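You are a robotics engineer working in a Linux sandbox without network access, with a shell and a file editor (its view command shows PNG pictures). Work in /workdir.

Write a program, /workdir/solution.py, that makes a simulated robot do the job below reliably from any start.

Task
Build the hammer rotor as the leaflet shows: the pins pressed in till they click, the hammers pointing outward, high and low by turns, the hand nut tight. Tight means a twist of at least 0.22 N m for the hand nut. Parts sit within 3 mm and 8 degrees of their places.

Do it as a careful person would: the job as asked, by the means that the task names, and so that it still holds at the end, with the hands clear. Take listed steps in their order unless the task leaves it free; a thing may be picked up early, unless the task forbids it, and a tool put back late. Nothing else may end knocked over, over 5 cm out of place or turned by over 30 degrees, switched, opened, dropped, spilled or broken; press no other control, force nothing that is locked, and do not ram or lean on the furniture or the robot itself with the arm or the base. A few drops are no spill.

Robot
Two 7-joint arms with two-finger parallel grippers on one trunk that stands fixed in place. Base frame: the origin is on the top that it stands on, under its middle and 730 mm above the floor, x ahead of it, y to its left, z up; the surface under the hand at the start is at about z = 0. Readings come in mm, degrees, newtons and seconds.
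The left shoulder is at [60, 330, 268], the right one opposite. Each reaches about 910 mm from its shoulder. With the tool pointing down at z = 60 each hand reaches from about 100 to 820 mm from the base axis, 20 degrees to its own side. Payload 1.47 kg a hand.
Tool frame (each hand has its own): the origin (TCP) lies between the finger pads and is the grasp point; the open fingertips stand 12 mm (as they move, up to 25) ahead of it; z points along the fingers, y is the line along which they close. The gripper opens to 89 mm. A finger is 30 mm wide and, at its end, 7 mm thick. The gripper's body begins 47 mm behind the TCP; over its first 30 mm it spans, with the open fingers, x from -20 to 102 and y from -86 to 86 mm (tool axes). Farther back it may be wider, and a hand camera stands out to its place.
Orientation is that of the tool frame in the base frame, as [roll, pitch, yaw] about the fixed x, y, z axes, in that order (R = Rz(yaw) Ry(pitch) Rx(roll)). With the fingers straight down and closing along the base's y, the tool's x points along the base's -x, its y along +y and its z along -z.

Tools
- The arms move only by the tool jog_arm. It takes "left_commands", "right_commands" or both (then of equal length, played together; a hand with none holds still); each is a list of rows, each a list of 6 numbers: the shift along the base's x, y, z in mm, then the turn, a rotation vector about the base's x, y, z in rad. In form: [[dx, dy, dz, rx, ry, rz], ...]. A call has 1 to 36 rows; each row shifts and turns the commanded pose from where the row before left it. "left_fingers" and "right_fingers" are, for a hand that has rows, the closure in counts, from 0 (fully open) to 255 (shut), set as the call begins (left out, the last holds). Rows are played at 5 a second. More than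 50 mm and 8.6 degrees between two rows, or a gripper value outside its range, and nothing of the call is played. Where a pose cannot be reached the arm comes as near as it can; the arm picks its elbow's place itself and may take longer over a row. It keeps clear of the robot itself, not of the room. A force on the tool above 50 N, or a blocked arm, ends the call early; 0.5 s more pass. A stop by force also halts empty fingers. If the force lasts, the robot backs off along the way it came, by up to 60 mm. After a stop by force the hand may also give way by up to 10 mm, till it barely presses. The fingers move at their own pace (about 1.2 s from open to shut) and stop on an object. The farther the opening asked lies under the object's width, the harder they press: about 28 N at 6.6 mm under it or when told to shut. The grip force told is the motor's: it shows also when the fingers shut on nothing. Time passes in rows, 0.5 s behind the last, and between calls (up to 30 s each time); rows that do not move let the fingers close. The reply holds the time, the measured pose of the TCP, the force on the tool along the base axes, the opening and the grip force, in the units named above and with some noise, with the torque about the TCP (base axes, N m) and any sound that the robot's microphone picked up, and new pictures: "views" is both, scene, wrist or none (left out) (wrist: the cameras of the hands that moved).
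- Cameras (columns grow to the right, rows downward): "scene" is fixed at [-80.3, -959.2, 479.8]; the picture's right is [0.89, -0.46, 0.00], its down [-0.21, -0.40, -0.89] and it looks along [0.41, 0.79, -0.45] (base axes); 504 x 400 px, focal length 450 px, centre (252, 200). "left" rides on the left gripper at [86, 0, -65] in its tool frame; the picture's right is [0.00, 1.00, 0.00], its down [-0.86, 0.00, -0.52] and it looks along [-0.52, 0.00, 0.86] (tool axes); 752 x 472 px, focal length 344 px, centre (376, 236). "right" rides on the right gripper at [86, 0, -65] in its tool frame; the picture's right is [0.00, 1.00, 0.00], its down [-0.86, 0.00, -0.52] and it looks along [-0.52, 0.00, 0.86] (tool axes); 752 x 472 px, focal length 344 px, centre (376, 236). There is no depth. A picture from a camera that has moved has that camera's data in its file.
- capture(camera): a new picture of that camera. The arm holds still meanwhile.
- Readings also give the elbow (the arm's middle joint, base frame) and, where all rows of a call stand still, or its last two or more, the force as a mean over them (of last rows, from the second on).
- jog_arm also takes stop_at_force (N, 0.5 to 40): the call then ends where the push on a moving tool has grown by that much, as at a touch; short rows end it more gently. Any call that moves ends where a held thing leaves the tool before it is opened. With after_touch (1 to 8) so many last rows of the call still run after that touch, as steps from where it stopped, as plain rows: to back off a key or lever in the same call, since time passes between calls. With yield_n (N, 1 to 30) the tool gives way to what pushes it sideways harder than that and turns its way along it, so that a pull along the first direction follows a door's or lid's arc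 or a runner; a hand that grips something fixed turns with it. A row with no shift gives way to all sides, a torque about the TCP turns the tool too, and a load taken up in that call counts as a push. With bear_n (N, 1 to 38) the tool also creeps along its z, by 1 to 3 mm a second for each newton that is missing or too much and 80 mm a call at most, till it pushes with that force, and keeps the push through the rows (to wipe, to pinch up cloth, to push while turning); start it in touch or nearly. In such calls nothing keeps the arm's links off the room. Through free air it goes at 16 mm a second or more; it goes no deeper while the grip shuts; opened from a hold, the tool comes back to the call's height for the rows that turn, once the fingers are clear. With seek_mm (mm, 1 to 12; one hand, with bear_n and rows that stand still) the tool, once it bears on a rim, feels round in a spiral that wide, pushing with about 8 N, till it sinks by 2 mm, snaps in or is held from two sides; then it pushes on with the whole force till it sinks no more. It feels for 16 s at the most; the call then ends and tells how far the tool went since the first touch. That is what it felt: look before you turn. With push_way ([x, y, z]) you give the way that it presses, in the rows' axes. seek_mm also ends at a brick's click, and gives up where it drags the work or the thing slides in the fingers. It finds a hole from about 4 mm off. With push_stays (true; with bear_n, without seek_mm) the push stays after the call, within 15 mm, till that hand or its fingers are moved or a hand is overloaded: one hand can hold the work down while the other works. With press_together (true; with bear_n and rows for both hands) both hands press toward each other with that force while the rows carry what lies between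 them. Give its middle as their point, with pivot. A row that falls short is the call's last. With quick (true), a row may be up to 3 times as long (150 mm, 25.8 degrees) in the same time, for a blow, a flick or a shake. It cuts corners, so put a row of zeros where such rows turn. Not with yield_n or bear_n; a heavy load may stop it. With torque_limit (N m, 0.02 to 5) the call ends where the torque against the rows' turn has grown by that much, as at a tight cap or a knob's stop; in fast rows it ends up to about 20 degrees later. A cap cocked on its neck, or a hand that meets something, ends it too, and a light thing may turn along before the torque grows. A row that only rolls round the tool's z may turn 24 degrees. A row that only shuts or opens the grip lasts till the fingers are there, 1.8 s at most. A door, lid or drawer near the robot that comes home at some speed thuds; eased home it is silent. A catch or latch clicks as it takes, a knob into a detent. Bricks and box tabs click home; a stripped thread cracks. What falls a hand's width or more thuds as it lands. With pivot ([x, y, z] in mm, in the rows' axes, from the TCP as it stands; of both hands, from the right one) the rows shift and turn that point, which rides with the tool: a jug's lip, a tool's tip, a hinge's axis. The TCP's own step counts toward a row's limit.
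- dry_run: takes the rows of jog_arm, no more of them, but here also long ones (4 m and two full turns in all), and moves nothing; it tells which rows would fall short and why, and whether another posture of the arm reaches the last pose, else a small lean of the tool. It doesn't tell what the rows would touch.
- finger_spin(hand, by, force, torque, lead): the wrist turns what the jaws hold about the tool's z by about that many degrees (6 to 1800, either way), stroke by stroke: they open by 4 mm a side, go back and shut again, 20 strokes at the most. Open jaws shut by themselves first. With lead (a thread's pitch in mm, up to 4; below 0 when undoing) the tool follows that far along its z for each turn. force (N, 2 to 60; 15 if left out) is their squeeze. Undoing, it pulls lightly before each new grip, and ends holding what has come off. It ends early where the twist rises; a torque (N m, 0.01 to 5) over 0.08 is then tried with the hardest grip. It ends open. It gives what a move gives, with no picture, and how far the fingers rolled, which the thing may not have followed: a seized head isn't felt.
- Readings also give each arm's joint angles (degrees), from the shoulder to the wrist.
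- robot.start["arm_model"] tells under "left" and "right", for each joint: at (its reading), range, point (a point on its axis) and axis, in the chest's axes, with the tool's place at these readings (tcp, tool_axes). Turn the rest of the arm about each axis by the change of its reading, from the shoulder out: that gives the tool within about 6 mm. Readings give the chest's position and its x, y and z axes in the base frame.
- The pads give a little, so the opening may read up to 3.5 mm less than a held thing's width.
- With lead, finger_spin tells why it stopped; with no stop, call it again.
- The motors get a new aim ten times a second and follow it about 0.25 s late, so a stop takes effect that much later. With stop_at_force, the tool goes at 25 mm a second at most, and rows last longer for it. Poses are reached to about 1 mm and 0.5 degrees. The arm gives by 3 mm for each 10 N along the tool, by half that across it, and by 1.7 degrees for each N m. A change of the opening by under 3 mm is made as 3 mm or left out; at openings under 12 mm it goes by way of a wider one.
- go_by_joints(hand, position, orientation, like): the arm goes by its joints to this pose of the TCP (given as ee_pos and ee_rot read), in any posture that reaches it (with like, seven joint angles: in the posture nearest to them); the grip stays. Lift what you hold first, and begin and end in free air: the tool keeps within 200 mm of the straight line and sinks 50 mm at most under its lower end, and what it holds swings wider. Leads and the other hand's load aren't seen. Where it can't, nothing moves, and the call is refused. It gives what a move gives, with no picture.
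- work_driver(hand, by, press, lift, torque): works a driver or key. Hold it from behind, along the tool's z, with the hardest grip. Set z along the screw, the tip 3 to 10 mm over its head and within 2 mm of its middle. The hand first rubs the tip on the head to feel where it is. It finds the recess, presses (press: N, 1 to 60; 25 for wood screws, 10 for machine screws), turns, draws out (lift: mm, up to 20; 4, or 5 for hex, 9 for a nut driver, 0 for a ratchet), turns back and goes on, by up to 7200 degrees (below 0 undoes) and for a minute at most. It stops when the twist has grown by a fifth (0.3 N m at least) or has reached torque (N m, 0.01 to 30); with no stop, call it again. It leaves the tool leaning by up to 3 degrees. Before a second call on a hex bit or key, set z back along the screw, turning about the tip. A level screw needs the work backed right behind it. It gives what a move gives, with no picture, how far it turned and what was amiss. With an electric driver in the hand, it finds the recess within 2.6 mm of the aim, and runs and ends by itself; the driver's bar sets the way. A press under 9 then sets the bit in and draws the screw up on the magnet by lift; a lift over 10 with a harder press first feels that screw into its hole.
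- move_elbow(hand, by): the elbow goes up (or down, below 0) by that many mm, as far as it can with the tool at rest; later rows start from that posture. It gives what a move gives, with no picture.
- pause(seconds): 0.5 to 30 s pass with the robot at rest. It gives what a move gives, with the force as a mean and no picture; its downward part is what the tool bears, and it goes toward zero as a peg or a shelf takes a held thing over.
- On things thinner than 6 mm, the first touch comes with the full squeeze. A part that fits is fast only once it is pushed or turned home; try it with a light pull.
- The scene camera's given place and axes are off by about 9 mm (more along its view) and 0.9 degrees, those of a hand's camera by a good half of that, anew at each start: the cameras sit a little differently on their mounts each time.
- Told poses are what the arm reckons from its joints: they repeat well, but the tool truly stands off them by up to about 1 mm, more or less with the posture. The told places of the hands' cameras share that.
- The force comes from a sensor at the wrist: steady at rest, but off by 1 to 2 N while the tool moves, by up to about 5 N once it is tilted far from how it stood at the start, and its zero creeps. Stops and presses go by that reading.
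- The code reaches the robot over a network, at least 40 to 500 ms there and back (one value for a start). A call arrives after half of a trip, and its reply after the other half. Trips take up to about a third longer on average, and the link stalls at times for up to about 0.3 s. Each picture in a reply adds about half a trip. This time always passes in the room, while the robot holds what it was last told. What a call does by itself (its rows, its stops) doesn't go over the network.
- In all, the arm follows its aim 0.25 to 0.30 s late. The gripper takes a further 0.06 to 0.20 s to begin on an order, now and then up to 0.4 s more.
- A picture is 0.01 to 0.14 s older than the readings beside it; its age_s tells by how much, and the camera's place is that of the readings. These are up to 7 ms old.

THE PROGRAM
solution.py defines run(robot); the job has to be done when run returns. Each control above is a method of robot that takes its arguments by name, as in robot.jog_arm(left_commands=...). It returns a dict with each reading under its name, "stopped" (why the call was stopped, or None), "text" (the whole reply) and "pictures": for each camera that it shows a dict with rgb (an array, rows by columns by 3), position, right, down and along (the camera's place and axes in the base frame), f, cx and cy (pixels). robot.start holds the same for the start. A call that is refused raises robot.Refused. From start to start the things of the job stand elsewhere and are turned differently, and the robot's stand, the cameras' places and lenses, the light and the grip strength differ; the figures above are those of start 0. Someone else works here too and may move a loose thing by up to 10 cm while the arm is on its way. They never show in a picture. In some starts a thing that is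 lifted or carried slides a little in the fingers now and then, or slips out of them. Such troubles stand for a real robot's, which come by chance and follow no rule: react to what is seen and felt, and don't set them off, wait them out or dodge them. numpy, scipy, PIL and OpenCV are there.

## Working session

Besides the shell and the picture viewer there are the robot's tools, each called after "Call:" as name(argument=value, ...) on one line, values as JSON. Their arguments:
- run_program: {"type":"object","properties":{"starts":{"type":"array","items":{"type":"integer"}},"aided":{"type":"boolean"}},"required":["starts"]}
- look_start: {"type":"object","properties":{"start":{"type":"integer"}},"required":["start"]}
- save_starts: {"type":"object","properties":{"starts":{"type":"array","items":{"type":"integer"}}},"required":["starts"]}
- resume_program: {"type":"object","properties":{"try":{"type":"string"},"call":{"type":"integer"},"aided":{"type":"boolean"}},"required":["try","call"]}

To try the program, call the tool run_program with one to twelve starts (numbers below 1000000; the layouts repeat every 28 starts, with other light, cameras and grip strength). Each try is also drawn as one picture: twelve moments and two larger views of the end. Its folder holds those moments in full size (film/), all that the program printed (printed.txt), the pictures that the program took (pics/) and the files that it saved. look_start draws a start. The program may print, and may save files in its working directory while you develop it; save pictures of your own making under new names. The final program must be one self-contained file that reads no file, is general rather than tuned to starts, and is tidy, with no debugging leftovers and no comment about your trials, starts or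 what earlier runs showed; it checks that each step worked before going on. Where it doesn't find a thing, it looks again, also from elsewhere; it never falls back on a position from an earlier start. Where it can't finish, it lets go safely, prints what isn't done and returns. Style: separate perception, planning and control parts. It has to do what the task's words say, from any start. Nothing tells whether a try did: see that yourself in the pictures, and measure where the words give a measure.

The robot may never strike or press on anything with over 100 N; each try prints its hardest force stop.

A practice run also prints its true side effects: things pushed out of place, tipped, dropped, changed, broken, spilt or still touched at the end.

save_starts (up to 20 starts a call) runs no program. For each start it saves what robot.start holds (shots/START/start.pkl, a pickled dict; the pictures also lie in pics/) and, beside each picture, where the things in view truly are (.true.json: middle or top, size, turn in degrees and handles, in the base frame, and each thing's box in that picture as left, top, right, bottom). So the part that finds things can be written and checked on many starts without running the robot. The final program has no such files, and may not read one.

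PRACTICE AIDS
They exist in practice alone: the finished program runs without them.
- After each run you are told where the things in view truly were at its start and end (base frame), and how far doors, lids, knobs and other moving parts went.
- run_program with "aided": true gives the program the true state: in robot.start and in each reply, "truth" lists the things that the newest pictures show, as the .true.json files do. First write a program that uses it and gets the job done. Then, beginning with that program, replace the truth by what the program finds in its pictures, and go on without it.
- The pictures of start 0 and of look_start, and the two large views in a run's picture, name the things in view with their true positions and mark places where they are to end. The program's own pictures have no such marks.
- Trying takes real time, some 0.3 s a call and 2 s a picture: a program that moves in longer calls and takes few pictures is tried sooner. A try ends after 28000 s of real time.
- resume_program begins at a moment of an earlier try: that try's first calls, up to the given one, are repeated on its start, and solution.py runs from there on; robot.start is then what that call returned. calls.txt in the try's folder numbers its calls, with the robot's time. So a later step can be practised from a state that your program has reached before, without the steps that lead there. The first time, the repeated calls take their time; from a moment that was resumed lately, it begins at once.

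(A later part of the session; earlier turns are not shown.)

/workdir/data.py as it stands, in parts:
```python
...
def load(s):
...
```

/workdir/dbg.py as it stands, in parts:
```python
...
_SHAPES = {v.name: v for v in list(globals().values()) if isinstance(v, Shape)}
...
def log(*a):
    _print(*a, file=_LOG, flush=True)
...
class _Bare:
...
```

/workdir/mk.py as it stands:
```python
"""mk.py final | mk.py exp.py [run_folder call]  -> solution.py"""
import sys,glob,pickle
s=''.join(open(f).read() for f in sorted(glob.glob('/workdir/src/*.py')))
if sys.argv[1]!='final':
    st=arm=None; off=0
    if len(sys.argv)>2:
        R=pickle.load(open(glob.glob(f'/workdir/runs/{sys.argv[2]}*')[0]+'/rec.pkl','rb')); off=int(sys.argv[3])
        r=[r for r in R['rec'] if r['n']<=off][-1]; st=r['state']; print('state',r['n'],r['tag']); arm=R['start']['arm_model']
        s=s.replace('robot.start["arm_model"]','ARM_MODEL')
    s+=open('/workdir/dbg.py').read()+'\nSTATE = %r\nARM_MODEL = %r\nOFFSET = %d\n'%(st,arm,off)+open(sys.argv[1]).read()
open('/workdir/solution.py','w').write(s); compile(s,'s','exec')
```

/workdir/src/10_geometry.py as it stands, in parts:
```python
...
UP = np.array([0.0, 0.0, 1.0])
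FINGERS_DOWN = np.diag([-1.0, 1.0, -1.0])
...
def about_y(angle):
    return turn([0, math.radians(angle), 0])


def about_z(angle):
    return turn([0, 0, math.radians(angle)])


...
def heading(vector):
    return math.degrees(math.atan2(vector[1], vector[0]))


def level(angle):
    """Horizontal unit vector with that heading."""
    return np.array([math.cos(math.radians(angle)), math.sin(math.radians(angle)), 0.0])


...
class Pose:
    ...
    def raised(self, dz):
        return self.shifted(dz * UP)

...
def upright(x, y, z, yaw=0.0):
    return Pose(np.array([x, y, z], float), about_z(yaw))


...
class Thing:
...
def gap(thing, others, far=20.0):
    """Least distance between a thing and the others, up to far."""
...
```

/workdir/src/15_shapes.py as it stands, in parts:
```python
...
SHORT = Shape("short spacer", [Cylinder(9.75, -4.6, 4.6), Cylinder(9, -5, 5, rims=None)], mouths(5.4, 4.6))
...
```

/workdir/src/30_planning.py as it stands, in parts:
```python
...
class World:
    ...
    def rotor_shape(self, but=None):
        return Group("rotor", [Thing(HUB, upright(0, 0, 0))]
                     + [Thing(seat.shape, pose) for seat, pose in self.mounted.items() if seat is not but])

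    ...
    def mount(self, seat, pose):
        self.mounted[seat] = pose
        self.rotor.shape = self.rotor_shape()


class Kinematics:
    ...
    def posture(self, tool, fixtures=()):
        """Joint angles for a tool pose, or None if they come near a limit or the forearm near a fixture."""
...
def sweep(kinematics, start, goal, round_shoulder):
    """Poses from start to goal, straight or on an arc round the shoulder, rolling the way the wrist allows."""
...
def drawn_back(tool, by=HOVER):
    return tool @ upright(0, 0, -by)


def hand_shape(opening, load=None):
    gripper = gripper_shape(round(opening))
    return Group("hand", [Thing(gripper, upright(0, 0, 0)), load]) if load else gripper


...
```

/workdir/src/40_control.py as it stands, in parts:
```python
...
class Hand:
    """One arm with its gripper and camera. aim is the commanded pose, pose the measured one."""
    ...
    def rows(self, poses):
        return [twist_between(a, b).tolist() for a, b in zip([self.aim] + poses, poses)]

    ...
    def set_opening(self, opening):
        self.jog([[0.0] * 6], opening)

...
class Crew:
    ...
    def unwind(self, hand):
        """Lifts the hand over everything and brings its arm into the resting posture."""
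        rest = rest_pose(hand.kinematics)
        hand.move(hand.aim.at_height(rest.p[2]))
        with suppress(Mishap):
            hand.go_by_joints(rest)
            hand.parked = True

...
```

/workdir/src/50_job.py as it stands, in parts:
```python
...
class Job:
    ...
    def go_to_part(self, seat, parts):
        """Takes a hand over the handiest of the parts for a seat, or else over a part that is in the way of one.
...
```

```bash
cd /workdir && cat dbg.py | head -80; cat p8.py; sed -n '1,/def can_play/p' src/40_control.py
```

```text
# ---- development harness ----
import pickle, time, base64, traceback, re
np.set_printoptions(precision=2, suppress=True, linewidth=200)
_SHAPES = {v.name: v for v in list(globals().values()) if isinstance(v, Shape)}
_LOG = open('log.txt', 'w')
_print = print
def log(*a):
    _print(*a, file=_LOG, flush=True)
def print(*a):
    log('##', *a); _print(*a)

class Logged:
    def __init__(self, robot):
        self._r, self.start, self.Refused, self.n = robot, robot.start, robot.Refused, 0
    def __getattr__(self, name):
        f = getattr(self._r, name)
        def call(**kw):
            r = f(**kw); self.n += 1
            if r.get('pictures') and 'truth' in r: _TRUTH[:] = r['truth']
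            side = kw.get('hand') or ('left' if 'left_commands' in kw else 'right' if 'right_commands' in kw else self.__dict__.get('last', 'left'))
            self.last = side
            args = {k: (len(v) if 'commands' in k else v) for k, v in kw.items() if k not in ('like', 'position', 'orientation')}
            if name == 'dry_run':
                if 'fall short' in r['text']: log(self.n, name, args, r['text'][:400])
            else:
                extra = [l for l in r['text'].split('\n') if not re.match(r'(time|left_|right_|chest|left joints|right joints)', l)]
                log(self.n, 't%.0f cpu%.0f' % (r.get('time', -1), time.process_time()), name, args, r.get(side + '_ee_pos'), r.get(side + '_ee_rot'), 'F', r.get(side + '_force'), 'T', r.get(side + '_torque'),
                    'w', r.get(side + '_grip_width'), r.get(side + '_finger_force'), 'q', np.round(r.get(side + '_joint angles')).astype(int).tolist(), 'ez%d' % r[side + '_elbow'][2], 'STOP' if r['stopped'] else '', '|', ' '.join(extra).replace("; the commanded pose now lies on the row's line, as far along as the tool got", '').replace('the force on the tool changed by as much as was asked', 'asked force')[:500])
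            return r
        return call

def dump(job):
    w = job.world
    t = lambda x: (x.shape.name, x.pose.p.tolist(), x.pose.R.tolist())
    return dict(fixtures=[t(x) for x in w.fixtures], parts=[t(x) for x in w.parts], rotor=t(w.rotor) if w.rotor else None,
                members=[t(x) for x in w.rotor.shape.members] if w.rotor else [],
                mounted={s.label: (p.p.tolist(), p.R.tolist()) for s, p in w.mounted.items()}, clicked=[s.label for s in job.clicked], tight=job.tight,
                hands={h.side: (h.mount.error.p.tolist(), h.mount.error.R.tolist(), h.mount.known, h.parked, t(h.load) if h.load else None, h.load_width) for h in job.hands})

class _Bare:
    def is_bare(self, p, r): return 150 < p[0] < 620
    def bears(self, p): return 0 < p[0] < 700

def restore(job, d):
    w = job.world
    P = lambda p, R: Pose(np.array(p), np.array(R))
    t = lambda x: Thing(_SHAPES[x[0]], P(*x[1:]))
    w.fixtures, w.parts = [t(x) for x in d['fixtures']], [t(x) for x in d['parts']]
    S = {s.label: s for s in job.seats}
    w.mounted = {S[k]: P(*v) for k, v in d['mounted'].items()}
    w.rotor = Thing(w.rotor_shape(), P(*d['rotor'][1:])) if d['rotor'] else None
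    w.table = _Bare()
    job.clicked, job.tight = {S[k] for k in d['clicked']}, d['tight']
    for h in job.hands:
        p, R, k, parked, load, h.load_width = d['hands'][h.side]
        h.mount.error, h.mount.known, h.parked, h.load = P(p, R), k, parked, t(load) if load else None

_REC = []
_TRUTH = []
def mark(job, tag=''):
    _REC.append(dict(n=job.hands[0].robot.n, tag=tag, state=dump(job)))
    log('== mark', job.hands[0].robot.n, tag, 'cpu%.0f wall%.0f' % (time.process_time(), time.time() - _T0))
_T0 = time.time()

def spy(name, after, owner=None):
    f = getattr(owner, name) if owner else globals()[name]
    def g(*a, **k):
        r = f(*a, **k)
        try: after(r, *a, **k)
        except Exception: log(traceback.format_exc())
        return r
    setattr(owner, name, g) if owner else globals().__setitem__(name, g)
def _d(a, b): return '%s %s' % ((a.p - b.p).round(1), np.degrees(rotvec_of(a.R @ b.R.T)).round(1))
def _q(f): return 'q%.2f n%d' % (f.quality, f.points)
def _true(name, p):
    c = [t for t in _TRUTH if t['name'].endswith(name)]
    if not c: return ''
    t = min(c, key=lambda t: length(np.array(t['centre']) - p))
def main(job):
    try:
        for seat in job.seats[:4]:
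            for hand in job.hands:
                if hand.load and seat not in job.world.mounted:
                    job.put_on(hand, seat); job.lookout.check_seat(hand, seat)
            if seat in job.world.mounted and seat is not job.seats[3]: job.clicked.add(seat)
            job.persist(seat.label, job.fill, seat)
        print('pins done')
    except Mishap as m:
        print(m)

# ======================================================================================
# Control: moving the hands, and the skills that work by touch
# ======================================================================================

TIGHT = 0.22


class Mishap(Exception):
    """A step did not go as meant; it may be tried again."""


class Hand:
    """One arm with its gripper and camera. aim is the commanded pose, pose the measured one."""

    def __init__(self, robot, side):
        self.robot, self.side = robot, side
        chest = Pose(np.array(robot.start["chest position"]), np.array(robot.start["chest axes"]).T)
        self.kinematics = Kinematics(robot.start["arm_model"][side], chest)
        self.mount = Mount()
        self.load, self.load_width = None, 0.0
        self.parked = self.heard_click = False
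        self.read(robot.start)
        self.aim = self.pose

    def read(self, reply):
        self.pose = Pose(np.array(reply[f"{self.side}_ee_pos"], float),
                         Rotation.from_euler("xyz", reply[f"{self.side}_ee_rot"], degrees=True).as_matrix())
        self.angles = np.array(reply[f"{self.side}_joint angles"])
        self.elbow = np.array(reply[f"{self.side}_elbow"])
        self.upward_force, self.twist = reply[f"{self.side}_force"][2], reply[f"{self.side}_torque"][2]
        self.opening = reply[f"{self.side}_grip_width"]
        self.grips = self.opening > 2 and reply[f"{self.side}_finger_force"] > 5
        self.stopped = reply["stopped"]
        self.heard_click |= any(sound in reply["text"].partition("heard:")[2] for sound in ("snap", "click"))
        if self.opening < 2:
            self.load = None

    def ask(self, control, **arguments):
        try:
            return getattr(self.robot, control)(**arguments)
        except self.robot.Refused as refusal:
            raise Mishap(f"the robot refused a move: {refusal}") from refusal

    def jog(self, rows, opening=None, **options):
        if opening is not None:
            options[f"{self.side}_fingers"] = round(255 * (1 - min(max(opening / WIDEST, 0), 1)))
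        reply = self.ask("jog_arm", **{f"{self.side}_commands": rows}, **options)
        self.read(reply)
        return reply

    def rows(self, poses):
        return [twist_between(a, b).tolist() for a, b in zip([self.aim] + poses, poses)]

    def play(self, poses, opening=None, strained=False, **options):
        """Moves through the poses, one a row; returns whether it got to their end without a stop.

        A strained hand holds on to something that bends the arm, so that its reading tells nothing of its aim.
        """
        self.parked = False
        for first in range(0, len(poses), 36):
            batch = poses[first:first + 36]
            way = unit(batch[-1].p - self.aim.p)
            self.jog(self.rows(batch), opening, **options)
            self.aim = batch[-1]
            if self.stopped:
                on_line = self.aim.shifted(way * (way @ (self.pose.p - self.aim.p)))
                self.aim = self.pose if "the measured one" in self.stopped else on_line
            if "bear_n" in options:
                self.aim = self.pose if self.stopped else self.aim.at_height(self.pose.p[2])
            elif not strained and abs(self.upward_force) < 8:
                self.follow_reading(0.0 if self.stopped else 0.4)
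            if self.stopped:
                return False
        return True

    def follow_reading(self, trust):
        """Draws the reckoned aim toward the measured pose, wholly where the arm fell short of it."""
        miss = twist_between(self.aim, self.pose)
        short = length(miss[:3]) > 3 or length(miss[3:]) > 0.03
        self.aim = self.aim.twisted(miss * (1.0 if short else trust))

    def can_play(self, poses, onward=()):
```

```bash
cd /workdir && sed -n '80,200p' dbg.py; cat full3.py
```

```text
    t = min(c, key=lambda t: length(np.array(t['centre']) - p))
    return 'TRUE-est %s y%s T%s' % ((np.array(t['centre']) - p).round(1), t.get('yaw'), t.get('tilt'))
spy('track', lambda r, v, t, *a, **k: log('  # track', t.shape.name, _d(r.pose, t.pose), _q(r), _true('hub' if t.shape.name == 'rotor' else t.shape.name, r.pose.p + 53 * UP * (t.shape.name == 'rotor'))))
spy('find_load', lambda r, v, l, *a: log('  # load', _d(r.pose, l.pose), _q(r), _true(l.shape.name, (v.tool @ r.pose).p)))
spy('find_seated', lambda r, v, s, w: log('  # seated', s.shape.name, round(s.pose.yaw), _d(s.pose.inverse() @ r.pose, upright(0, 0, 0)), _q(r)))
spy('find_rotor', lambda r, s, t: log('  # find_rotor', _d(r.pose, t.pose), _q(r)))
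spy('find_hub', lambda r, v: log('  # find_hub', r and r.p))
spy('calibrate', lambda r, v, g: log('  # calibrate', len(v), r and _d(r, g), v[0].mount.error.p, [round(judge([x], HUB, r or g).quality, 2) for x in v]))
spy('find_parts', lambda r, s, th, *a: log('  # parts', *['%s %s%s q%.2f;' % (p.shape.name[:5], ','.join('%.0f' % c for c in p.pose.p), ' T%d' % p.pose.tilt * int(p.pose.tilt > 1), judge(s.views_of(p.pose.p, th), p.shape, p.pose, th).quality) for p in sorted(r, key=lambda p: p.shape.name)]))
spy('read_table', lambda r, lo, v: log('  # fixtures', [(t.shape.name, t.pose.p.round().tolist(), round(t.pose.yaw)) for t in lo.world.fixtures[3:]]), Lookout)
spy('push_free', lambda r, j, p: log('  # push', p.shape.name, p.pose.p.round(), r), Job)
spy('swing_hammer', lambda r, j, s, *a: log('  # swing', s.label, a, r), Job)
spy('peck', lambda r, h, t, e: log('  # pecked', (h.pose.p - t.p).round(1)))
spy('go_to_part', lambda r, j, s, ps: log('  # no plan', s.label) if not r else log('  # plan', s.label, r[0].side, r[1].pose.p.round(), 'T%d' % r[1].pose.tilt, 'direct' if r[3] else 'RESTAGE', 'lean%d' % r[2].tool.tilt, r[2].inhand.p, 'cost%.1f' % r[2].cost), Job)
spy('lower_onto', lambda r, h, t, e, n, a=0: log('  # lowered', r, (h.pose.p - t.p).round(1), 'entry', round(e, 1), 'lean', np.round(a, 1)))
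spy('persist', lambda r, j, label, *a: mark(j, 'done ' + label), Job)
spy('fetch', lambda r, j, s: mark(j, 'holding ' + s.label), Job)
spy('set_down', lambda r, j, h, *a: mark(j, 'set down'), Job)
_recover = Job.recover
def _rec(job, seat): mark(job, 'recover'); _recover(job, seat)
Job.recover = _rec

def run(robot):
    robot = Logged(robot)
    robot.n = OFFSET
    job = Job(robot)
    init = View.__init__
    def recording(self, picture, mount, tool, opening):
        init(self, picture, mount, tool, opening)
        _REC.append(dict(n=robot.n, tag='view', side=[h.side for h in job.hands if h.mount is mount][0], pic={k: v for k, v in picture.items() if k != 'rgb'},
                         tool=(tool.p, tool.R), opening=opening, state=dump(job), truth=list(_TRUTH)))
    View.__init__ = recording
    try:
        if STATE:
            restore(job, STATE); job.lookout.get_bearings = lambda: None
        main(job)
    except Exception:
        print(traceback.format_exc())
    mark(job, 'end')
    import resource; log('maxrss', resource.getrusage(resource.RUSAGE_SELF).ru_maxrss // 1024)
    pickle.dump(dict(rec=_REC, start={**{k: v for k, v in robot.start.items() if k != 'pictures'}, 'arm_model': ARM_MODEL or robot.start['arm_model']}), open('rec.pkl', 'wb'))
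def main(job):
    import random
    rnd = random.Random(int(abs(job.hands[0].pose.p.sum() * 10) + job.hands[0].robot.start['pictures']['scene']['rgb'][::40, ::40].sum()))
    W = {PIN: 3, LONG: 1, SHORT: 1, HAMMER: 1, DISC: 1.5, WASHER: 3, NUT: 3}
    drops = rnd.choices(job.seats, [W[s.shape] for s in job.seats], k=4)
    soft = []
    line_up, play, press_pin = Job.line_up, Hand.play, Job.press_pin
    armed = []
    def lu(self, hand, seat):
        if seat in drops:
            drops.remove(seat); armed.append(seat)
        return line_up(self, hand, seat)
    def pl(self, poses, opening=None, **k):
        if armed and self.load and len(poses) > 3:
            seat = armed.pop(); n = rnd.randrange(1, len(poses) - 2)
            if not play(self, poses[:n]): return False
            play(self, poses[n:n + 3], self.opening + 8); self.load = None
            log('## dropped', seat.label, n, len(poses), poses[n].p.round(), 'rotor', job.world.rotor.pose.p.round())
            raise Mishap('injected')
        return play(self, poses, opening, **k)
    def pp(self, hand, seat, forces):
        if seat in soft and not hand.heard_click:
            soft.remove(seat); log('## not pressed', seat.label); return
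        press_pin(self, hand, seat, forces)
    Job.line_up, Hand.play, Job.press_pin = lu, pl, pp
    try:
        job.build(); print('built')
    except Mishap as m:
        print(m, job.undone())
    job.clear_hands()
```

```bash
cd /workdir && cat > e31.py <<'E'
def main(job):
    w = job.world
    for h in job.hands: job.crew.unwind(h); h.set_opening(30)
    foot = np.array([60, 330, 0.]); shown = 0
    for h in job.hands:
        for bearing in (-15, -60):
            for lean, flip in ((0, 0), (10, 0), (20, 0), (35, 0), (50, 0), (65, 0), (35, 180), (55, 180)):
                R = about_z(bearing + 180) @ about_y(-lean) @ about_z(flip) @ FINGERS_DOWN
                radii = list(range(200, 74, -5))
                tools = [drawn_back(Pose(foot + r * level(bearing) + (3 + 15.5 * math.sin(math.radians(lean))) * UP, R), 25) for r in radii]
                if h.kinematics.posture(tools[0].raised(150)) is None:
                    log(h.side, bearing, lean, flip, 'no posture'); continue
                way = sweep(h.kinematics, h.aim, tools[0].raised(250), True); way = way[::-(len(way) // 8 + 1)][::-1]
                text = h.robot._r.dry_run(**{h.side + '_commands': h.rows(way + tools)})['text']
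                m = re.search(r'rows? (\d+)', text[text.find('fall short') - 60:] if 0 else text)
                k = int(m.group(1)) - len(way) - 1 if m and 'fall short' in text else None
                ok = [r for r, t in zip(radii, tools) if h.kinematics.posture(t) is not None and gap(Thing(hand_shape(30), t), w.body) > 2]
                log(h.side, bearing, lean, flip, 'way', len(way), 'mine', min(ok, default=None), 'first bad', k is not None and k >= 0 and (radii[k], round(gap(Thing(hand_shape(30), tools[k]), w.body, 60), 1)), text[:330].replace('\n', ' '))
E
python3 mk.py e31.py
```

```text
(no output)
```

Call:
run_program(starts=[355], aided=true)

```text
start 355: the program ran to its end; ended at 26 s after 34 calls; force stops 0; side effects: none; picture: runs/044_start355/film.png
truly, at the start (base frame, mm): rotor hub middle [410.0, -100.0, 53.0], turned -107.0 degrees; mill hammer middle [230.0, -272.0, 19.0], turned 1.0 degrees; long spacer middle [460.0, 104.0, 10.0], turned 2.0 degrees; long spacer middle [489.0, 216.0, 10.0], turned -85.0 degrees; mill hammer middle [232.0, -328.0, 19.0], turned -2.0 degrees; mill hammer middle [233.0, -384.0, 19.0], turned 0.0 degrees; long spacer middle [451.0, 397.0, 10.0], turned 2.0 degrees; long spacer middle [438.0, 288.0, 23.0], turned 168.0 degrees; mill hammer middle [234.0, -440.0, 19.0], turned 3.0 degrees; rotor disc middle [407.0, -265.0, 20.0], turned 35.0 degrees; rotor washer middle [344.0, -423.0, 17.0], turned -89.0 degrees; hammer pin middle [400.0, 334.0, 43.0], turned -90.0 degrees; hammer pin middle [400.0, 278.0, 43.0], turned -90.0 degrees; hammer pin middle [400.0, 222.0, 43.0], turned -90.0 degrees; hammer pin middle [400.0, 166.0, 43.0], turned -90.0 degrees; hand nut middle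 [426.0, -449.0, 16.0], turned -116.0 degrees
truly, at the end (base frame, mm): rotor hub middle [410.0, -100.0, 53.0], turned -107.0 degrees; short spacer middle [253.0, 327.0, 13.0], turned -86.0 degrees; mill hammer middle [230.0, -272.0, 19.0], turned 1.0 degrees; long spacer middle [460.0, 104.0, 10.0], turned 2.0 degrees; long spacer middle [489.0, 216.0, 10.0], turned -85.0 degrees; mill hammer middle [232.0, -328.0, 19.0], turned -2.0 degrees; short spacer middle [172.0, 284.0, 13.0], turned 62.0 degrees; mill hammer middle [233.0, -384.0, 19.0], turned 0.0 degrees; long spacer middle [451.0, 397.0, 10.0], turned 2.0 degrees; long spacer middle [438.0, 288.0, 23.0], turned 168.0 degrees; mill hammer middle [234.0, -440.0, 19.0], turned 3.0 degrees; short spacer middle [113.0, 205.0, 5.0], turned 126.0 degrees; rotor disc middle [407.0, -265.0, 20.0], turned 35.0 degrees; rotor washer middle [344.0, -423.0, 17.0], turned -89.0 degrees; hammer pin middle [400.0, 334.0, 43.0], turned -90.0 degrees; hammer pin middle [400.0, 278.0, 43.0], turned -90.0 degrees
```

```bash
cd /workdir && cp solution_042.txt solution.py; grep -v "^[0-9]" runs/043*/log.txt | cut -c1-330
```

```text
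grep: runs/043*/log.txt: No such file or directory
```

```bash
cd /workdir && grep -v "^[0-9]" runs/044*/log.txt | cut -c1-300
```

```text
right -15 0 0 way 7 mine 115 first bad (160, np.float64(49.1)) right hand would fall short: row 16, 17, 18, 19, 20, 21, 22, 23, 24, 25, 26, 27, 28, 29, 30, 31, 32, 33 (row 16: the arm would meet the other arm; short by 7.0 mm and 0.0 degrees; no clear posture reaches the last pose from here)
right -15 10 0 way 7 mine 85 first bad (120, np.float64(37.0)) right hand would fall short: row 24, 25, 26, 27, 28, 29, 30, 31, 32, 33 (row 24: the arm would meet the other arm; short by 5.0 mm and 0.0 degrees; no clear posture reaches the last pose from here)
right -15 20 0 way 7 mine 80 first bad (85, np.float64(7.1)) right hand would fall short: row 31, 32, 33 (row 31: the arm would meet the robot's body; short by 4.0 mm and 0.0 degrees; no clear posture reaches the last pose from here)
right -15 35 0 way 8 mine 75 first bad (80, np.float64(6.4)) right hand would fall short: row 33, 34 (row 33: the arm would meet the robot's body; short by 6.0 mm and 0.0 degrees; no clear posture reaches the last pose from here)
right -15 50 0 way 8 mine 75 first bad (80, np.float64(12.2)) right hand would fall short: row 33, 34 (row 33: the arm would meet the robot's body; short by 4.0 mm and 0.0 degrees; no clear posture reaches the last pose from here)
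right -15 65 0 way 8 mine 75 first bad False right hand would fall short: row 6, 7, 33, 34 (row 6: the arm is stretched; short by 138.0 mm and 8.0 degrees; no clear posture reaches the last pose from here; it does with the tool turned by [3.0, -23.0, -19.0] degrees about the base axes)
right -15 35 180 way 8 mine 100 first bad (95, np.float64(-0.8)) right hand would fall short: row 30, 31, 32, 33, 34 (row 30: the arm would meet the robot's body; short by 3.0 mm and 0.0 degrees; no clear posture reaches the last pose from here)
right -15 55 180 way 8 mine 75 first bad False right hand would fall short: row 6, 33, 34 (row 6: the arm is stretched; short by 10.0 mm and 2.0 degrees; no clear posture reaches the last pose from here)
right -60 0 0 way 7 mine 115 first bad (200, 60) right hand would fall short: row 8, 14, 15, 16, 17, 18, 19, 20, 21, 22, 23, 24, 25, 26, 27, 28, 29, 30, 31, 32, 33 (row 8: the arm would meet the other arm; short by 240.0 mm and 0.0 degrees; no clear posture reaches the last pose from here)
right -60 10 0 way 7 mine 85 first bad (120, np.float64(36.9)) right hand would fall short: row 24, 25, 26, 27, 28, 29, 30, 31, 32, 33 (row 24: the arm would meet the other arm; short by 5.0 mm and 0.0 degrees; no clear posture reaches the last pose from here)
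right -60 20 0 way 7 mine 80 first bad (75, np.float64(-2.2)) right hand would fall short: row 33 (row 33: the arm would meet the robot's body; short by 7.0 mm and 0.0 degrees; no clear posture reaches the last pose from here)
right -60 35 0 way 7 mine 75 first bad (75, np.float64(4.5)) right hand would fall short: row 33 (row 33: the arm would meet the robot's body; short by 4.0 mm and 0.0 degrees; no clear posture reaches the last pose from here)
right -60 50 0 way 7 mine None first bad False every row is in reach
right -60 65 0 way 7 mine None first bad (75, np.float64(11.4)) right hand would fall short: row 33 (row 33: the arm would meet the robot's body; short by 4.0 mm and 0.0 degrees; no clear posture reaches the last pose from here; it does with the tool turned by [-7.0, -9.0, -10.0] degrees about the b
right -60 35 180 way 7 mine 100 first bad (85, np.float64(-10.7)) right hand would fall short: row 31, 32, 33 (row 31: the arm would meet the robot's body; short by 6.0 mm and 0.0 degrees; no clear posture reaches the last pose from here)
right -60 55 180 way 7 mine None first bad False every row is in reach
left -15 0 0 way 6 mine None first bad (175, 60) left hand would fall short: row 12, 13, 14, 15, 16, 17, 18, 19, 20, 21, 22, 23, 24, 25, 26, 27, 28, 29, 30, 31, 32 (row 12: the arm would meet the robot's body; short by 5.0 mm and 0.0 degrees; no clear posture reaches the last pose from here)
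left -15 10 0 way 6 mine 175 first bad (125, np.float64(41.9)) left hand would fall short: row 22, 23, 24, 25, 26, 27, 28, 29, 30, 31, 32 (row 22: the arm would meet the robot's body; short by 4.0 mm and 0.0 degrees; no clear posture reaches the last pose from here)
left -15 20 0 way 6 mine 125 first bad (85, np.float64(7.1)) left hand would fall short: row 30, 31, 32 (row 30: the arm would meet the robot's body; short by 4.0 mm and 0.0 degrees; no clear posture reaches the last pose from here)
left -15 35 0 way 6 mine 75 first bad (80, np.float64(6.4)) left hand would fall short: row 31, 32 (row 31: the arm would meet the robot's body; short by 6.0 mm and 0.0 degrees; no clear posture reaches the last pose from here)
left -15 50 0 way 6 mine 75 first bad (80, np.float64(12.2)) left hand would fall short: row 31, 32 (row 31: the arm would meet the robot's body; short by 4.0 mm and 0.0 degrees; no clear posture reaches the last pose from here)
left -15 65 0 way 6 mine 75 first bad (80, np.float64(15.6)) left hand would fall short: row 31, 32 (row 31: the arm would meet the robot's body; short by 5.0 mm and 0.0 degrees; no clear posture reaches the last pose from here; it does with the tool turned by [-8.0, -29.0, 0.0] degrees about the ba
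left -15 35 180 no posture
left -15 55 180 no posture
left -60 0 0 way 6 mine None first bad (180, 60) left hand would fall short: row 11, 12, 13, 14, 15, 16, 17, 18, 19, 20, 21, 22, 23, 24, 25, 26, 27, 28, 29, 30, 31, 32 (row 11: the arm would meet the robot's body; short by 3.0 mm and 0.0 degrees; no clear posture reaches the last pose from here)
left -60 10 0 way 6 mine 175 first bad (125, np.float64(41.9)) left hand would fall short: row 22, 23, 24, 25, 26, 27, 28, 29, 30, 31, 32 (row 22: the arm would meet the robot's body; short by 6.0 mm and 0.0 degrees; no clear posture reaches the last pose from here)
left -60 20 0 way 6 mine 125 first bad (75, np.float64(-2.2)) left hand would fall short: row 32 (row 32: the arm would meet the robot's body; short by 7.0 mm and 0.0 degrees; no clear posture reaches the last pose from here)
left -60 35 0 way 6 mine 75 first bad (75, np.float64(4.5)) left hand would fall short: row 32 (row 32: the arm would meet the robot's body; short by 4.0 mm and 0.0 degrees; no clear posture reaches the last pose from here)
left -60 50 0 way 6 mine 75 first bad False every row is in reach
left -60 65 0 way 6 mine 75 first bad (75, np.float64(11.4)) left hand would fall short: row 32 (row 32: the arm would meet the robot's body; short by 3.0 mm and 0.0 degrees; no clear posture reaches the last pose from here; it does with the tool turned by [-7.0, -9.0, -10.0] degrees about the base 
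left -60 35 180 no posture
left -60 55 180 no posture
== mark 6 end cpu3 wall37
maxrss 90
```

```bash
cd /workdir && python3 - <<'E'
import pickle
fx,ps,ro=pickle.load(open('v/w355.pkl','rb'))
open('e32.py','w').write('''FX=%r
RO=%r
def main(job):
    w = job.world
    for h in job.hands: job.crew.unwind(h)
    w.fixtures += [Thing(_SHAPES[n], Pose(np.array(p), np.array(R))) for n, p, R in FX]; w.rotor = Thing(w.rotor_shape(), Pose(*map(np.array, RO))); w.table = _Bare()
    for s in job.seats[:15]: w.mount(s, s.pose)
    can = Hand.can_play
    def cp(h, poses, onward=()):
        if onward: log('try', h.side, onward[0].p, 'lean', round(onward[0].tilt), 'to', round(heading(-onward[0].R[:, 2])), 'x', round(heading(onward[0].R[:, 0])), 'top', round(max(p.p[2] for p in poses)))
        return can(h, poses, onward)
    Hand.can_play = cp
    for xy in ((141, 294), (144, 312.5)):
        w.parts = [Thing(SHORT, upright(*xy, 5))]
        job.go_to_part(job.seats[15], w.parts)
'''%([(n,p.tolist(),R.tolist()) for n,p,R in fx],[x.tolist() for x in ro]))
E
python3 mk.py e32.py
```

```text
(no output)
```

Call:
run_program(starts=[355], aided=true)

```text
start 355: the program ran to its end; ended at 52 s after 15 calls; force stops 0; side effects: none; picture: runs/045_start355/film.png
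truly, at the start (base frame, mm): rotor hub middle [410.0, -100.0, 53.0], turned -107.0 degrees; mill hammer middle [230.0, -272.0, 19.0], turned 1.0 degrees; long spacer middle [460.0, 104.0, 10.0], turned 2.0 degrees; long spacer middle [489.0, 216.0, 10.0], turned -85.0 degrees; mill hammer middle [232.0, -328.0, 19.0], turned -2.0 degrees; mill hammer middle [233.0, -384.0, 19.0], turned 0.0 degrees; long spacer middle [451.0, 397.0, 10.0], turned 2.0 degrees; long spacer middle [438.0, 288.0, 23.0], turned 168.0 degrees; mill hammer middle [234.0, -440.0, 19.0], turned 3.0 degrees; rotor disc middle [407.0, -265.0, 20.0], turned 35.0 degrees; rotor washer middle [344.0, -423.0, 17.0], turned -89.0 degrees; hammer pin middle [400.0, 334.0, 43.0], turned -90.0 degrees; hammer pin middle [400.0, 278.0, 43.0], turned -90.0 degrees; hammer pin middle [400.0, 222.0, 43.0], turned -90.0 degrees; hammer pin middle [400.0, 166.0, 43.0], turned -90.0 degrees; hand nut middle [426.0, -449.0, 16.0], turned -116.0 degrees
truly, at the end (base frame, mm): rotor hub middle [410.0, -100.0, 53.0], turned -107.0 degrees; short spacer middle [253.0, 327.0, 13.0], turned -86.0 degrees; mill hammer middle [230.0, -272.0, 19.0], turned 1.0 degrees; long spacer middle [460.0, 104.0, 10.0], turned 2.0 degrees; long spacer middle [489.0, 216.0, 10.0], turned -85.0 degrees; mill hammer middle [232.0, -328.0, 19.0], turned -2.0 degrees; short spacer middle [172.0, 284.0, 13.0], turned 62.0 degrees; short spacer middle [55.0, 170.0, 5.0], turned -67.0 degrees; mill hammer middle [233.0, -384.0, 19.0], turned 0.0 degrees; long spacer middle [451.0, 397.0, 10.0], turned 2.0 degrees; long spacer middle [438.0, 288.0, 23.0], turned 168.0 degrees; mill hammer middle [234.0, -440.0, 19.0], turned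 3.0 degrees; short spacer middle [113.0, 205.0, 5.0], turned 126.0 degrees; rotor disc middle [407.0, -265.0, 20.0], turned 35.0 degrees; rotor washer middle [344.0, -423.0, 17.0], turned -89.0 degrees; hammer pin middle [400.0, 334.0, 43.0], turned -90.0 degrees
```

```bash
cd /workdir && cp solution_042.txt solution.py; cut -c1-260 $(ls -d runs/* | tail -1)/log.txt | tail -n +5
```

```text
try right [145.22 292.87  28.8 ] lean 10 to -15 x -15 top 360
5 dry_run {'right_commands': 28} right hand would fall short: row 20, 21, 22, 23, 24, 25, 26, 27, 28 (row 20: the arm would meet the other arm; short by 26.0 mm and 1.0 degrees; no clear posture reaches the last pose from here)
try left [143.12 292.78  31.13] lean 35 to -30 x -30 top 352
7 t27 cpu11 jog_arm {'left_commands': 15, 'left_fingers': 153} [177.9, 272.9, 88.2] [180.0, 35.2, -30.0] F [-1.5, -1.6, 1.8] T [0.08, -0.32, -0.17] w 36.1 0.0 q [-15, -29, 46, 164, 16, 75, -18] ez542  | 
  # plan upper spacer 3 left [141. 294.   5.] T0 RESTAGE lean35 [12.98  0.   22.8 ] cost21.4
try left [146.36 311.87  31.13] lean 35 to -15 x -15 top 149
8 dry_run {'left_commands': 11} left hand would fall short: row 8, 9 (row 8: the arm would meet the robot's body; short by 34.0 mm and 0.0 degrees; another posture of the arm reaches the last pose)
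try left [146.36 311.87  31.13] lean 35 to -15 x -15 top 149
9 dry_run {'left_commands': 12} left hand would fall short: row 9, 10 (row 9: the arm would meet the robot's body; short by 34.0 mm and 0.0 degrees; another posture of the arm reaches the last pose)
10 t40 cpu21 jog_arm {'left_commands': 12} [178.8, 272.7, 370.6] [180.0, 34.9, -30.0] F [-0.9, -1.0, 1.2] T [0.04, -0.19, -0.08] w 36.1 0.0 q [-14, -43, 27, 126, 2, 126, -28] ez514  | 
11 t42 cpu21 go_by_joints {'hand': 'left'} [249.0, 600.6, 369.7] [179.9, 0.1, 54.7] F [0.2, -0.8, 0.2] T [0.12, 0.03, 0.0] w 36.1 0.0 q [-56, -28, 1, 120, 0, 88, -1] ez551  | 
try left [146.36 311.87  31.13] lean 35 to -15 x -15 top 348
12 dry_run {'left_commands': 17} left hand would fall short: row 14, 15 (row 14: the arm would meet the robot's body; short by 35.0 mm and 0.0 degrees; another posture of the arm reaches the last pose)
try right [147.4  311.59  29.82] lean 15 to -15 x -15 top 360
13 dry_run {'right_commands': 30} right hand would fall short: row 21, 22, 23, 24, 25, 26, 27, 28, 29, 30 (row 21: the arm would meet the robot's body; short by 33.0 mm and 2.0 degrees; no clear posture reaches the last pose from here)
try right [146.36 311.87  31.13] lean 35 to -15 x -15 top 361
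15 t52 cpu24 jog_arm {'right_commands': 26, 'right_fingers': 153} [185.3, 300.9, 88.1] [179.9, 35.0, -15.0] F [0.0, 1.0, -1.1] T [-0.09, 0.09, 0.07] w 35.6 0.2 q [-76, -68, 112, 73, 89, 99, 52] ez359  | 
  # plan upper spacer 3 right [144. 312.   5.] T0 RESTAGE lean35 [12.98  0.   22.8 ] cost21.9
== mark 15 end cpu24 wall55
maxrss 91
```

```bash
cd /workdir && cat > e31.py <<'E'
def main(job):
    out = []
    for h in job.hands: job.crew.unwind(h)
    for opening in (36, 0):
        for h in job.hands: h.set_opening(opening)
        for foot, sides, bearings in (((60, 330), ('left', 'right'), (40, 0, -45, -90)), ((60, -330), ('right',), (0, 45, 90)), ((0, 0), ('left',), (0, 45))):
            for h, bearing, lean in itertools.product([h for h in job.hands if h.side in sides], bearings, (0, 35) if not foot[0] else (20, 35, 55) if opening else (35,)):
                R = about_z(bearing + 180) @ about_y(-lean) @ FINGERS_DOWN
                radii = [200, 160, 140, 120, 110] + list(range(102, 58, -2))
                tools = [drawn_back(Pose(np.append(foot, 0) + r * level(bearing) + (2 + 15.5 * math.sin(math.radians(lean))) * UP, R), 25) for r in radii]
                if h.kinematics.posture(tools[0].raised(150)) is None: continue
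                way = sweep(h.kinematics, h.aim, tools[0].raised(150), True); way = way[::-(len(way) // 8 + 1)][::-1]
                text = h.robot._r.dry_run(**{h.side + '_commands': h.rows(way + tools)})['text']
                bad = [int(x) - len(way) - 1 for x in re.findall(r'\d+', text.split('(')[0])]
                k = len(radii)
                while k - 1 in bad: k -= 1
                log('op', opening, foot, h.side, bearing, lean, 'last ok', radii[k - 1] if k > 0 else None, text[text.find('('):][:75] * (k > 0 and bad[:1] == [k]))
E
python3 mk.py e31.py
```

```text
(no output)
```

Call:
run_program(starts=[355], aided=true)

```text
start 355: the program ran to its end; ended at 31 s after 48 calls; force stops 0; side effects: none; picture: runs/046_start355/film.png
truly, at the start (base frame, mm): rotor hub middle [410.0, -100.0, 53.0], turned -107.0 degrees; mill hammer middle [230.0, -272.0, 19.0], turned 1.0 degrees; long spacer middle [460.0, 104.0, 10.0], turned 2.0 degrees; long spacer middle [489.0, 216.0, 10.0], turned -85.0 degrees; mill hammer middle [232.0, -328.0, 19.0], turned -2.0 degrees; mill hammer middle [233.0, -384.0, 19.0], turned 0.0 degrees; long spacer middle [451.0, 397.0, 10.0], turned 2.0 degrees; long spacer middle [438.0, 288.0, 23.0], turned 168.0 degrees; mill hammer middle [234.0, -440.0, 19.0], turned 3.0 degrees; rotor disc middle [407.0, -265.0, 20.0], turned 35.0 degrees; rotor washer middle [344.0, -423.0, 17.0], turned -89.0 degrees; hammer pin middle [400.0, 334.0, 43.0], turned -90.0 degrees; hammer pin middle [400.0, 278.0, 43.0], turned -90.0 degrees; hammer pin middle [400.0, 222.0, 43.0], turned -90.0 degrees; hammer pin middle [400.0, 166.0, 43.0], turned -90.0 degrees; hand nut middle [426.0, -449.0, 16.0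], turned -116.0 degrees
truly, at the end (base frame, mm): rotor hub middle [410.0, -100.0, 53.0], turned -107.0 degrees; short spacer middle [253.0, 327.0, 13.0], turned -86.0 degrees; mill hammer middle [230.0, -272.0, 19.0], turned 1.0 degrees; long spacer middle [460.0, 104.0, 10.0], turned 2.0 degrees; long spacer middle [489.0, 216.0, 10.0], turned -85.0 degrees; mill hammer middle [232.0, -328.0, 19.0], turned -2.0 degrees; short spacer middle [172.0, 284.0, 13.0], turned 62.0 degrees; short spacer middle [55.0, 170.0, 5.0], turned -67.0 degrees; mill hammer middle [233.0, -384.0, 19.0], turned 0.0 degrees; long spacer middle [451.0, 397.0, 10.0], turned 2.0 degrees; long spacer middle [438.0, 288.0, 23.0], turned 168.0 degrees; mill hammer middle [234.0, -440.0, 19.0], turned 3.0 degrees; short spacer middle [113.0, 205.0, 5.0], turned 126.0 degrees; rotor disc middle [407.0, -265.0, 20.0], turned 35.0 degrees; rotor washer middle [344.0, -423.0, 17.0], turned -89.0 degrees; hammer pin middle [400.0, 334.0, 43.0], turned -90.0 degrees
```

```bash
cd /workdir && cp solution_042.txt solution.py; grep "^op" $(ls -d runs/* | tail -1)/log.txt | sed "s/(row [0-9]*: the arm would meet//;s/ mm and.*//"; grep -n "" runs/042_start355/calls.txt | awk -F: '$1>480 && $1<523' | awk '{printf "%s %s %s; ",$1,$2,$4}' | sed 's/[0-9]*://g;s/jog_arm/j/g;s/dry_run/D/g'
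```

```text
op 36 (60, 330) right -45 20 last ok 84  the other arm; short by 3.0
op 36 (60, 330) right -45 35 last ok 80  the robot's body; short by 3.0
op 36 (60, 330) right -45 55 last ok 78  the robot's body; short by 3.0
op 36 (60, 330) left 40 20 last ok 86  the robot's body; short by 4.0
op 36 (60, 330) left 40 35 last ok 80  the robot's body; short by 5.0
op 36 (60, 330) left 40 55 last ok 78  the robot's body; short by 4.0
op 36 (60, 330) left 0 20 last ok 86  the robot's body; short by 5.0
op 36 (60, 330) left 0 35 last ok 82  the robot's body; short by 5.0
op 36 (60, 330) left 0 55 last ok 80  the robot's body; short by 4.0
op 36 (60, 330) left -45 20 last ok 84  the robot's body; short by 3.0
op 36 (60, 330) left -45 35 last ok 80  the robot's body; short by 3.0
op 36 (60, 330) left -45 55 last ok 78  the robot's body; short by 3.0
op 36 (60, 330) left -90 20 last ok 80  the robot's body; short by 3.0
op 36 (60, 330) left -90 35 last ok None 
op 36 (60, 330) left -90 55 last ok None 
op 36 (60, -330) right 0 20 last ok 86  the robot's body; short by 5.0
op 36 (60, -330) right 0 35 last ok 82  the robot's body; short by 5.0
op 36 (60, -330) right 0 55 last ok 80  the robot's body; short by 4.0
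op 36 (60, -330) right 45 20 last ok 84  the robot's body; short by 3.0
op 36 (60, -330) right 45 35 last ok 80  the robot's body; short by 4.0
op 36 (60, -330) right 45 55 last ok 78  the robot's body; short by 3.0
op 36 (60, -330) right 90 20 last ok 80  the robot's body; short by 3.0
op 36 (60, -330) right 90 35 last ok None 
op 36 (60, -330) right 90 55 last ok None 
op 36 (0, 0) left 0 0 last ok 70  the robot's body; short by 5.0
op 36 (0, 0) left 0 35 last ok 60 
op 36 (0, 0) left 45 0 last ok 70  the robot's body; short by 5.0
op 36 (0, 0) left 45 35 last ok 60 
op 0 (60, 330) right -45 35 last ok 78  the robot's body; short by 5.0
op 0 (60, 330) left 40 35 last ok 80  the robot's body; short by 5.0
op 0 (60, 330) left 0 35 last ok 86  the robot's body; short by 3.0
op 0 (60, 330) left -45 35 last ok 80  the robot's body; short by 3.0
op 0 (60, 330) left -90 35 last ok None 
op 0 (60, -330) right 0 35 last ok 86  the robot's body; short by 3.0
op 0 (60, -330) right 45 35 last ok 80  the robot's body; short by 3.0
op 0 (60, -330) right 90 35 last ok None 
op 0 (0, 0) left 0 0 last ok 70  the robot's body; short by 5.0
op 0 (0, 0) left 0 35 last ok 60 
op 0 (0, 0) left 45 0 last ok 70  the robot's body; short by 5.0
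op 0 (0, 0) left 45 35 last ok 60 
481 1051.3 j; 482 1052.8 j; 483 1053.4 D; 484 1055.9 j; 485 1057.0 j; 486 1061.6 j; 487 1063.2 j; 488 1065.0 j; 489 1065.4 D; 490 1068.2 j; 491 1069.2 j; 492 1072.1 j; 493 1075.0 j; 494 1076.4 j; 495 1078.1 j; 496 1079.2 j; 497 1087.4 D; 498 1090.3 j; 499 1093.5 go_by_joints; 500 1093.9 D; 501 1097.2 D; 502 1099.4 D; 503 1102.4 D; 504 1104.8 D; 505 1105.8 D; 506 1107.1 D; 507 1108.1 D; 508 1109.0 D; 509 1109.7 D; 510 1110.2 D; 511 1111.1 D; 512 1117.0 j; 513 1121.4 j; 514 1125.6 j; 515 1127.1 j; 516 1130.2 j; 517 1130.7 D; 518 1133.3 j; 519 1134.4 j; 520 1134.9 D; 521 1136.9 j; 522 1138.0 j; 
```

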